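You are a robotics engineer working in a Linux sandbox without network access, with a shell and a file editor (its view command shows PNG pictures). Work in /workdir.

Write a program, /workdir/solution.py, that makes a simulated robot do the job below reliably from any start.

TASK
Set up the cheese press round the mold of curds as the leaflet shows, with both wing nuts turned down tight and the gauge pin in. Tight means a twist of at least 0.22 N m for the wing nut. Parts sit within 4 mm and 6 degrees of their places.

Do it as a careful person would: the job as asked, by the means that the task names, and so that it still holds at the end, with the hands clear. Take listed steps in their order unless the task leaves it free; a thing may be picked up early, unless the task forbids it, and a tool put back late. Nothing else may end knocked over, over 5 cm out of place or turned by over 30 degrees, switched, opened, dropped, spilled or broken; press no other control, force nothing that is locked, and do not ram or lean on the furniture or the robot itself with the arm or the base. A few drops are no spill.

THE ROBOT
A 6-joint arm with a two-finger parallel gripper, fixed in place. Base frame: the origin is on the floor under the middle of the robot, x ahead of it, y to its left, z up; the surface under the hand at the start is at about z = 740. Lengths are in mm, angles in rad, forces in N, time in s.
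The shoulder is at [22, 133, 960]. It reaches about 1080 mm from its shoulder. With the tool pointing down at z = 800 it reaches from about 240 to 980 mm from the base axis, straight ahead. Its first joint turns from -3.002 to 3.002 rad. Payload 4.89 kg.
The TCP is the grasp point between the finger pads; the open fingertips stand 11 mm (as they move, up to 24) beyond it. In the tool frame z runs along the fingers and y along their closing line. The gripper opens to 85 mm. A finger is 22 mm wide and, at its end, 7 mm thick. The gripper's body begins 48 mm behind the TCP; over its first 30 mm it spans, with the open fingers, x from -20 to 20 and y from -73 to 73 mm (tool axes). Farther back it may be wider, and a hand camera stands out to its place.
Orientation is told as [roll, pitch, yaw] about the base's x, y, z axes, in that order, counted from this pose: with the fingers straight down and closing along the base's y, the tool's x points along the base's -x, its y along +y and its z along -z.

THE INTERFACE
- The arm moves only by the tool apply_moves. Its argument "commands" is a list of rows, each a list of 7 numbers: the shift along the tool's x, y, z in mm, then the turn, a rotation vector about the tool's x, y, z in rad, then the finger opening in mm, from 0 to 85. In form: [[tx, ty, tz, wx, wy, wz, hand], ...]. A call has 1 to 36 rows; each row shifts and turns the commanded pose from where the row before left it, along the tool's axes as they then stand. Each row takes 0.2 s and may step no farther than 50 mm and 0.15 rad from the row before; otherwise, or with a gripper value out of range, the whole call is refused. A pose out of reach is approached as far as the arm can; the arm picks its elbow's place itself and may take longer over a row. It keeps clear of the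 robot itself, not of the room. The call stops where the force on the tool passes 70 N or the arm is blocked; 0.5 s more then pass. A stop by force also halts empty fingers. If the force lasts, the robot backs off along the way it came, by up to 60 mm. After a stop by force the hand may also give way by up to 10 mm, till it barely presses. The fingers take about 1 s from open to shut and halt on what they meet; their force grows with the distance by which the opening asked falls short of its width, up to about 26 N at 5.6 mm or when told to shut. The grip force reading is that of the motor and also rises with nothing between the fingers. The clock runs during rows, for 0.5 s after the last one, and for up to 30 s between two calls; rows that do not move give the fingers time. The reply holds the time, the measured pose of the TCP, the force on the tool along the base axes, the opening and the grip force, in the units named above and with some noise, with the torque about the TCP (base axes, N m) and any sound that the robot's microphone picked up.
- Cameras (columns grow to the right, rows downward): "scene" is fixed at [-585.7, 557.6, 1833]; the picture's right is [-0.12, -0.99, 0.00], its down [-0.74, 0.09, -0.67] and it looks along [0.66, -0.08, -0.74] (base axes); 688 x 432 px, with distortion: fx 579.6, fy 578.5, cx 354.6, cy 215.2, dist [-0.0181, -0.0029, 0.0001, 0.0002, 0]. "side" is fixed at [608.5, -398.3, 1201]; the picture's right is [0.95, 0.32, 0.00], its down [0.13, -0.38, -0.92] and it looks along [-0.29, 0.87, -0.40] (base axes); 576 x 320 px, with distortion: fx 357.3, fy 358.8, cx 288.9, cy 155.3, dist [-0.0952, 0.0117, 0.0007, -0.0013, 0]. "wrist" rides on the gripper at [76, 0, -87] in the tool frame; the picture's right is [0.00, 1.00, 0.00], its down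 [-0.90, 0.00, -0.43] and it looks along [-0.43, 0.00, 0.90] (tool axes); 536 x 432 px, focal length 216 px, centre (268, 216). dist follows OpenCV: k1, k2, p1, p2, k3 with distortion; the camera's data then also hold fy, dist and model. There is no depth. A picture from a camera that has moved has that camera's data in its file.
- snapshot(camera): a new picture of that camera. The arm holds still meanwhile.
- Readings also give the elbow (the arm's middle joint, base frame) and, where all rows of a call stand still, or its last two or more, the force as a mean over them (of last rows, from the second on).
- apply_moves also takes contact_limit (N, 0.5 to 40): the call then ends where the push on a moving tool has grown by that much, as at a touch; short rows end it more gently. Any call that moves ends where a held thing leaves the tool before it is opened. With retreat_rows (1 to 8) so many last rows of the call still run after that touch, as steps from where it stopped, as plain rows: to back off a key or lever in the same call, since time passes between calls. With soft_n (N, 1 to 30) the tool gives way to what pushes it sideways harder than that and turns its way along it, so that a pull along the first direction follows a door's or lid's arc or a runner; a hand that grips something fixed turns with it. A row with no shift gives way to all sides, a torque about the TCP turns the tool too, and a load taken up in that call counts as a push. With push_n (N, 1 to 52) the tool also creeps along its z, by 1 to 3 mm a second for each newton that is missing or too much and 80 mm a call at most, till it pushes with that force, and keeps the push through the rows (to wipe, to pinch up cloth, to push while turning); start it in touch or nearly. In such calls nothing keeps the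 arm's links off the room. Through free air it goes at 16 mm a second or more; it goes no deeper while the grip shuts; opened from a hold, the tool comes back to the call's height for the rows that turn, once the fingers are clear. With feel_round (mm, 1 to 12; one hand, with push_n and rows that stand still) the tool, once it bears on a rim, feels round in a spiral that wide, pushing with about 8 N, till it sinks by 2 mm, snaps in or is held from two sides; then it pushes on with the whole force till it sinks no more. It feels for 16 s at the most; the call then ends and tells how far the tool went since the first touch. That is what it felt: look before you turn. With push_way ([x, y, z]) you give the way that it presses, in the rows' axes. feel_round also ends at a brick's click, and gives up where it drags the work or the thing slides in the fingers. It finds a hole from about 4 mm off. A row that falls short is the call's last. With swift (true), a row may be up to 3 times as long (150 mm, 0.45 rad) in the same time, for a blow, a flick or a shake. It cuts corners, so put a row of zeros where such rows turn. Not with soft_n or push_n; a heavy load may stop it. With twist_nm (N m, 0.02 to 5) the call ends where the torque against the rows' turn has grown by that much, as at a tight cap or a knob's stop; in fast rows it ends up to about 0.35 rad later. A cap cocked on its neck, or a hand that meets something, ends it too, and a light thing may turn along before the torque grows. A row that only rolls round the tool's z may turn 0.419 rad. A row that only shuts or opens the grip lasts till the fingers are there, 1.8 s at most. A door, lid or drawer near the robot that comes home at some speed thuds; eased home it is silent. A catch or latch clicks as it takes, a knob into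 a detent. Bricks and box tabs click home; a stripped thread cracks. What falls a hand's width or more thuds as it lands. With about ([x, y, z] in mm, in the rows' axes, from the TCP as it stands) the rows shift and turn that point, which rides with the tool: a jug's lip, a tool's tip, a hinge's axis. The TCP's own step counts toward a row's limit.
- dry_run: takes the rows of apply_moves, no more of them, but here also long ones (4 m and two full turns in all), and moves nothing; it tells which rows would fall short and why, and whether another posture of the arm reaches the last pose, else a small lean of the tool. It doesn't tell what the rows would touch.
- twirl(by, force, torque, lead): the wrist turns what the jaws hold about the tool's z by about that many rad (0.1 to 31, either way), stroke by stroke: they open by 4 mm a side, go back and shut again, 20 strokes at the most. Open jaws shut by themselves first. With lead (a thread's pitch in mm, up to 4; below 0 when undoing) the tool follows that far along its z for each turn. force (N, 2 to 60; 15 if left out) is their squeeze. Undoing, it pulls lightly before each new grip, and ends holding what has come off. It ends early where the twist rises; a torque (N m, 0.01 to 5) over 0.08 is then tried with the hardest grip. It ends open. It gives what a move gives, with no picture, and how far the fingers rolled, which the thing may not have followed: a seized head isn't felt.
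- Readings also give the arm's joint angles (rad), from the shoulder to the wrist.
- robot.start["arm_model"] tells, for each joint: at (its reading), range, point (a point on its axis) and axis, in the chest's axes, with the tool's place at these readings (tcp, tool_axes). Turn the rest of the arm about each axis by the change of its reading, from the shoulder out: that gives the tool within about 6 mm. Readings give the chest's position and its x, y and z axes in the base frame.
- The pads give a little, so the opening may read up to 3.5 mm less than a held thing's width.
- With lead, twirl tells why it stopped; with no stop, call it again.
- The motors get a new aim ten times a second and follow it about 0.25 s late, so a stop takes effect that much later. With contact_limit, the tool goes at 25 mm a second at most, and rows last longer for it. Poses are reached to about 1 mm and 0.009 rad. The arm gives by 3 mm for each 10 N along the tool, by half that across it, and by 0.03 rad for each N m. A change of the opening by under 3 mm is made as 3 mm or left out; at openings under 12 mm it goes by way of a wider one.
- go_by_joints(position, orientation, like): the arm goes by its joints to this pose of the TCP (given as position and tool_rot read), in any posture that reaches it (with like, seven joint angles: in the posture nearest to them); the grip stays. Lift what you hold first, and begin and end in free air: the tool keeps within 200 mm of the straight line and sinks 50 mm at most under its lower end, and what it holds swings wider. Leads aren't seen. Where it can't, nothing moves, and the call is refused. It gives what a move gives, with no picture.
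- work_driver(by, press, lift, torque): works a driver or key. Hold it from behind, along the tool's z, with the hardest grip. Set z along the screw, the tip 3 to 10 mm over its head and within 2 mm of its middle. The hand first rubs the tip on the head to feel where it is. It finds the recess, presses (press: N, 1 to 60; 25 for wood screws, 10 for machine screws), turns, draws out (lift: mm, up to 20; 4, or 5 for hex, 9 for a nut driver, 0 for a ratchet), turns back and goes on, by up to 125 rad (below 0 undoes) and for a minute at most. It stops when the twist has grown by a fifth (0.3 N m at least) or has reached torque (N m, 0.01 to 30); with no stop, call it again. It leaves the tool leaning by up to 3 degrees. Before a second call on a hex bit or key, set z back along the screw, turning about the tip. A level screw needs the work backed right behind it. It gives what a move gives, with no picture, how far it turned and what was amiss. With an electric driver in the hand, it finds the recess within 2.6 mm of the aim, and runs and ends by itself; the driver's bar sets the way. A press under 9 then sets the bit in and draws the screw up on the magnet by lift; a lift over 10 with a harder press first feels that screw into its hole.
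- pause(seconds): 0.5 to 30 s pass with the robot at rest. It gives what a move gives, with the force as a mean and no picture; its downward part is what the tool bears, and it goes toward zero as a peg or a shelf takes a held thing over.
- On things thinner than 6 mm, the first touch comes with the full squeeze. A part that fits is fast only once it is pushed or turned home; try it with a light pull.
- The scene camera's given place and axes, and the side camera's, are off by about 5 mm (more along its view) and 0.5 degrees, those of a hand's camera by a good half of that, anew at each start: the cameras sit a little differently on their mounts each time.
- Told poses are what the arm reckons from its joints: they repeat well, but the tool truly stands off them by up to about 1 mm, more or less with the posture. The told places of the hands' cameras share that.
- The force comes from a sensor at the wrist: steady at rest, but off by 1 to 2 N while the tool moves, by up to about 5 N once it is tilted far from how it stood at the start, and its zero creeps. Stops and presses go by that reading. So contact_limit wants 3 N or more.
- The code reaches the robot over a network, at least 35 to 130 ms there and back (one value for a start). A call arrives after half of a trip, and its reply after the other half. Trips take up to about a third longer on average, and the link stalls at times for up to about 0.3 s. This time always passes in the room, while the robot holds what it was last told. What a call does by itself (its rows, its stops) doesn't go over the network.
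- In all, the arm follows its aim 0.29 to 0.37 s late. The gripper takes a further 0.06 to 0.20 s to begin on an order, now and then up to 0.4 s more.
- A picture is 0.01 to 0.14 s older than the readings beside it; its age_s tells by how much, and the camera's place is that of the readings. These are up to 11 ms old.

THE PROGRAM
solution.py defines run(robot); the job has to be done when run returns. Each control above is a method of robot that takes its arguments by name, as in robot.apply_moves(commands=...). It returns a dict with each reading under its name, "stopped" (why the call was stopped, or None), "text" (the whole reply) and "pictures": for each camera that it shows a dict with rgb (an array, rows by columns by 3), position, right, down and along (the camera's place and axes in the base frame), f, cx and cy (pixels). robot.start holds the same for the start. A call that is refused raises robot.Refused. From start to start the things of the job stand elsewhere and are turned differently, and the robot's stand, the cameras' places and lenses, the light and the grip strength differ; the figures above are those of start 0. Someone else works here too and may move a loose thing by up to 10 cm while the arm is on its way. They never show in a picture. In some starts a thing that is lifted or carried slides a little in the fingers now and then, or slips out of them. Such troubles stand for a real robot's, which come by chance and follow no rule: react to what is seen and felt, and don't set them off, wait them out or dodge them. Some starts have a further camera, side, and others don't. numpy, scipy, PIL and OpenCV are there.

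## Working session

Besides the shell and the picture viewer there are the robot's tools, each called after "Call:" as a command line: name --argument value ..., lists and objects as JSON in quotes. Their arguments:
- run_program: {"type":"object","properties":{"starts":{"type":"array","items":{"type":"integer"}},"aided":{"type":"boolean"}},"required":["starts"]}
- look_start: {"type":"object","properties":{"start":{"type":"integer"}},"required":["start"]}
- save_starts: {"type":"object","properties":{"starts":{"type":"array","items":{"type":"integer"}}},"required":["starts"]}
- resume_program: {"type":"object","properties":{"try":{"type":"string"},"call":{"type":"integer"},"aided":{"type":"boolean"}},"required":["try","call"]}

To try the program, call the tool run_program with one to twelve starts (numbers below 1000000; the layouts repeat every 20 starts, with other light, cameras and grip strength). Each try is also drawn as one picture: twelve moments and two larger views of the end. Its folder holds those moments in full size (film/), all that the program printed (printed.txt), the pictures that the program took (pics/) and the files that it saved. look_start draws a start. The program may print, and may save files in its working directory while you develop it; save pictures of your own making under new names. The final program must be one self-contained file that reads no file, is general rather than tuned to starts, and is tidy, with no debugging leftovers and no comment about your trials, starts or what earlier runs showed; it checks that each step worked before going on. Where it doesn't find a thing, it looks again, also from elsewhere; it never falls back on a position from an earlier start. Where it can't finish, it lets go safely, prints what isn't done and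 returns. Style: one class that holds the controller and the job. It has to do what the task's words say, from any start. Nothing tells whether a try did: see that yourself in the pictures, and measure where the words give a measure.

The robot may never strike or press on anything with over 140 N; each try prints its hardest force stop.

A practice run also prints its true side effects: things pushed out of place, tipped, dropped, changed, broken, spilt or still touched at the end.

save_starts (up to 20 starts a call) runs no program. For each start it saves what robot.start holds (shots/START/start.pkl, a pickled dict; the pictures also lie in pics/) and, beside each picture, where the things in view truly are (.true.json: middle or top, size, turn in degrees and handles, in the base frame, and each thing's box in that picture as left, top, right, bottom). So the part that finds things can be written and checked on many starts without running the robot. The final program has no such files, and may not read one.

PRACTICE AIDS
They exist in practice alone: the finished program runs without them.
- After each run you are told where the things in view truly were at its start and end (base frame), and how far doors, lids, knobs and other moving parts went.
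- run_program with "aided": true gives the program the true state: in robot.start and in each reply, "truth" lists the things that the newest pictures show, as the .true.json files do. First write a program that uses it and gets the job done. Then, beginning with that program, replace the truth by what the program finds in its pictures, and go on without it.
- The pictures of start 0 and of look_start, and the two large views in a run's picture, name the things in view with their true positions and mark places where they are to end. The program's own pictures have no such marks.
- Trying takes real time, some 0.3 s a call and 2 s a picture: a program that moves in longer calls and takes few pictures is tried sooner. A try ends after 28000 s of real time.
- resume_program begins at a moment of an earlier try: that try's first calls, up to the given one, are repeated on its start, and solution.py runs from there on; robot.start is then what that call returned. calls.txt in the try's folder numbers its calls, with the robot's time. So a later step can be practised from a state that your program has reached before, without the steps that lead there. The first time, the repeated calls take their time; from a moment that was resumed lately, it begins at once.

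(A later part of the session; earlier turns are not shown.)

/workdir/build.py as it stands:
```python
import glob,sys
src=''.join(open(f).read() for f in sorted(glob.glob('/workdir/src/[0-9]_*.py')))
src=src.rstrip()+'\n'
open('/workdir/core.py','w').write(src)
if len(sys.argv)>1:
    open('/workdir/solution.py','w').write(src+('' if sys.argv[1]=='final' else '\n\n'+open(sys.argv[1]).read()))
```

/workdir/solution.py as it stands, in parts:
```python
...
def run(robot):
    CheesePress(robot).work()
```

Call:
run_program --starts '[5108,5208,5312]' --aided true

```text
start 5108: the program ran to its end; ended at 178 s after 77 calls; force stops 0; side effects: none; picture: runs/048_start5108/film.png
truly, at the start (base frame, mm): cheese press base middle [467.0, 707.0, 853.0], turned -45.0 degrees; whey dish middle [336.0, 902.0, 763.0], turned -45.0 degrees; curd mold middle [194.0, 944.0, 784.0], turned -45.0 degrees; follower disc middle [223.0, 795.0, 766.0], turned -45.0 degrees; pusher block middle [78.0, 805.0, 768.0], turned -148.0 degrees; press bar middle [328.0, 636.0, 760.0], turned -61.0 degrees; top bar middle [728.0, 593.0, 758.0], turned 142.0 degrees; spring seat middle [709.0, 520.0, 756.0], turned 103.0 degrees; press spring middle [530.0, 431.0, 768.0], turned -178.0 degrees; brass collar middle [734.0, 423.0, 756.0], turned -150.0 degrees; spring seat middle [627.0, 271.0, 752.0], turned -3.0 degrees; press spring middle [559.0, 304.0, 749.0], turned -44.0 degrees; brass collar middle [764.0, 479.0, 756.0], turned -162.0 degrees; gauge pin middle [636.0, 346.0, 792.0], turned -45.0 degrees; wing nut middle [496.0, 488.0, 760.0], turned 71.0 degrees; wing nut middle [711.0, 362.0, 760.0], turned -135.0 degrees
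truly, at the end (base frame, mm): cheese press base middle [467.0, 707.0, 853.0], turned -45.0 degrees; whey dish middle [467.0, 707.0, 790.0], turned -41.0 degrees; curd mold middle [194.0, 944.0, 784.0], turned -45.0 degrees; follower disc middle [223.0, 795.0, 766.0], turned -45.0 degrees; pusher block middle [78.0, 805.0, 768.0], turned -148.0 degrees; press bar middle [328.0, 636.0, 760.0], turned -61.0 degrees; top bar middle [728.0, 593.0, 758.0], turned 142.0 degrees; spring seat middle [709.0, 520.0, 756.0], turned 103.0 degrees; press spring middle [530.0, 431.0, 768.0], turned -178.0 degrees; brass collar middle [734.0, 423.0, 756.0], turned -150.0 degrees; spring seat middle [627.0, 271.0, 752.0], turned -3.0 degrees; press spring middle [559.0, 304.0, 749.0], turned -44.0 degrees; brass collar middle [764.0, 479.0, 756.0], turned -162.0 degrees; gauge pin middle [636.0, 346.0, 792.0], turned -45.0 degrees; wing nut middle [496.0, 488.0, 760.0], turned 71.0 degrees; wing nut middle [711.0, 362.0, 760.0], turned -135.0 degrees
left 15 base [466.2 707.1 778.2] things 18 real 222
left 14 base [466.2 707.1 778.2] things 18 real 340
shortened on purpose

start 5208: the program ran to its end; ended at 224 s after 88 calls; force stops 0; side effects: none; picture: runs/048_start5208/film.png
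truly, at the start (base frame, mm): cheese press base middle [467.0, 707.0, 853.0], turned -45.0 degrees; whey dish middle [336.0, 902.0, 763.0], turned -45.0 degrees; curd mold middle [194.0, 944.0, 784.0], turned -45.0 degrees; follower disc middle [223.0, 796.0, 766.0], turned -45.0 degrees; pusher block middle [77.0, 805.0, 768.0], turned -148.0 degrees; press bar middle [328.0, 636.0, 760.0], turned -61.0 degrees; top bar middle [728.0, 593.0, 758.0], turned 142.0 degrees; spring seat middle [709.0, 520.0, 756.0], turned 103.0 degrees; press spring middle [530.0, 431.0, 768.0], turned -178.0 degrees; brass collar middle [734.0, 423.0, 756.0], turned -150.0 degrees; spring seat middle [627.0, 272.0, 752.0], turned -3.0 degrees; press spring middle [559.0, 304.0, 749.0], turned -44.0 degrees; brass collar middle [764.0, 479.0, 756.0], turned -162.0 degrees; gauge pin middle [636.0, 347.0, 792.0], turned -45.0 degrees; wing nut middle [496.0, 488.0, 760.0], turned 71.0 degrees; wing nut middle [711.0, 362.0, 760.0], turned -135.0 degrees
truly, at the end (base frame, mm): cheese press base middle [467.0, 707.0, 853.0], turned -45.0 degrees; whey dish middle [466.0, 707.0, 790.0], turned -50.0 degrees; curd mold middle [194.0, 944.0, 784.0], turned -45.0 degrees; follower disc middle [223.0, 796.0, 766.0], turned -45.0 degrees; pusher block middle [77.0, 805.0, 768.0], turned -148.0 degrees; press bar middle [328.0, 636.0, 760.0], turned -61.0 degrees; top bar middle [728.0, 593.0, 758.0], turned 142.0 degrees; spring seat middle [709.0, 520.0, 756.0], turned 103.0 degrees; press spring middle [530.0, 431.0, 768.0], turned -178.0 degrees; brass collar middle [734.0, 423.0, 756.0], turned -150.0 degrees; spring seat middle [627.0, 272.0, 752.0], turned -3.0 degrees; press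 spring middle [559.0, 304.0, 749.0], turned -44.0 degrees; brass collar middle [764.0, 479.0, 756.0], turned -162.0 degrees; gauge pin middle [636.0, 347.0, 792.0], turned -45.0 degrees; wing nut middle [496.0, 488.0, 760.0], turned 71.0 degrees; wing nut middle [711.0, 362.0, 760.0], turned -135.0 degrees
left 15 base [466.8 707.3 778.3] things 18 real 301
left 14 base [466.8 707.3 778.3] things 18 real 412
shortened on purpose

start 5312: the program ran to its end; ended at 138 s after 65 calls; force stops 0; side effects: none; picture: runs/048_start5312/film.png
truly, at the start (base frame, mm): cheese press base middle [502.0, 672.0, 853.0], turned -45.0 degrees; whey dish middle [371.0, 866.0, 763.0], turned -45.0 degrees; curd mold middle [230.0, 909.0, 784.0], turned -45.0 degrees; follower disc middle [143.0, 727.0, 762.0], turned -69.0 degrees; pusher block middle [109.0, 894.0, 767.0], turned 82.0 degrees; press bar middle [363.0, 588.0, 760.0], turned -51.0 degrees; top bar middle [721.0, 559.0, 758.0], turned 3.0 degrees; spring seat middle [698.0, 381.0, 756.0], turned -57.0 degrees; press spring middle [677.0, 422.0, 768.0], turned -69.0 degrees; brass collar middle [619.0, 343.0, 756.0], turned 18.0 degrees; spring seat middle [771.0, 322.0, 744.0], turned -141.0 degrees; press spring middle [569.0, 362.0, 768.0], turned 139.0 degrees; brass collar middle [515.0, 385.0, 756.0], turned 154.0 degrees; gauge pin middle [672.0, 311.0, 792.0], turned -45.0 degrees; wing nut middle [582.0, 406.0, 760.0], turned -53.0 degrees; wing nut middle [537.0, 288.0, 749.0], turned 126.0 degrees
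truly, at the end (base frame, mm): cheese press base middle [502.0, 672.0, 853.0], turned -45.0 degrees; whey dish middle [502.0, 672.0, 790.0], turned -47.0 degrees; curd mold middle [230.0, 909.0, 784.0], turned -45.0 degrees; follower disc middle [143.0, 727.0, 762.0], turned -69.0 degrees; pusher block middle [109.0, 894.0, 767.0], turned 82.0 degrees; press bar middle [363.0, 588.0, 760.0], turned -51.0 degrees; top bar middle [721.0, 559.0, 758.0], turned 3.0 degrees; spring seat middle [698.0, 381.0, 756.0], turned -57.0 degrees; press spring middle [677.0, 422.0, 768.0], turned -69.0 degrees; brass collar middle [619.0, 343.0, 756.0], turned 18.0 degrees; spring seat middle [771.0, 322.0, 744.0], turned -141.0 degrees; press spring middle [569.0, 362.0, 768.0], turned 139.0 degrees; brass collar middle [515.0, 385.0, 756.0], turned 154.0 degrees; gauge pin middle [672.0, 311.0, 792.0], turned -45.0 degrees; wing nut middle [580.0, 408.0, 760.0], turned -53.0 degrees; wing nut middle [537.0, 288.0, 749.0], turned 126.0 degrees
left 15 base [502.6 671.1 778.4] things 18 real 151
left 14 base [502.6 671.1 778.4] things 18 real 261
shortened on purpose
```

```bash
cd /workdir; python3 build.py final; cmp solution.py final_v4.py && echo "final in place"
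```

```text
final in place
```

```bash
cd /workdir; cmp solution.py final_v4.py && echo "final in place"; diff solution.py runs/046_start4014/solution.py; grep -n "^import\|^from\|devlib\|truth\|open(" solution.py; awk 'length>120' solution.py | wc -l; python3 - <<'E'
import sys,re,shutil,tempfile,subprocess
d=tempfile.mkdtemp(); shutil.copy('solution.py',d)
print(subprocess.run([sys.executable,'-c','import solution; print(solution.run)'],cwd=d,capture_output=True,text=True))
E
```

```text
final in place
1046,1048c1046
<             tools = [pose(carry(self.base.pose, (0, -nearer, 282)), tool_axes(away + yaw, pitch))
<                      for nearer in (70, 100, 130, 160)]
<             self.travel(next(filter(self.way_to, tools), tools[0]))
---
>             self.travel(pose(carry(self.base.pose, (0, -70, 282)), tool_axes(away + yaw, pitch)))
6:from collections import Counter
7:from contextlib import suppress
8:from functools import lru_cache
9:from itertools import islice, product
10:from types import SimpleNamespace
12:import cv2
13:import numpy as np
14:from scipy.spatial import cKDTree
15:from scipy.spatial.transform import Rotation
0
```

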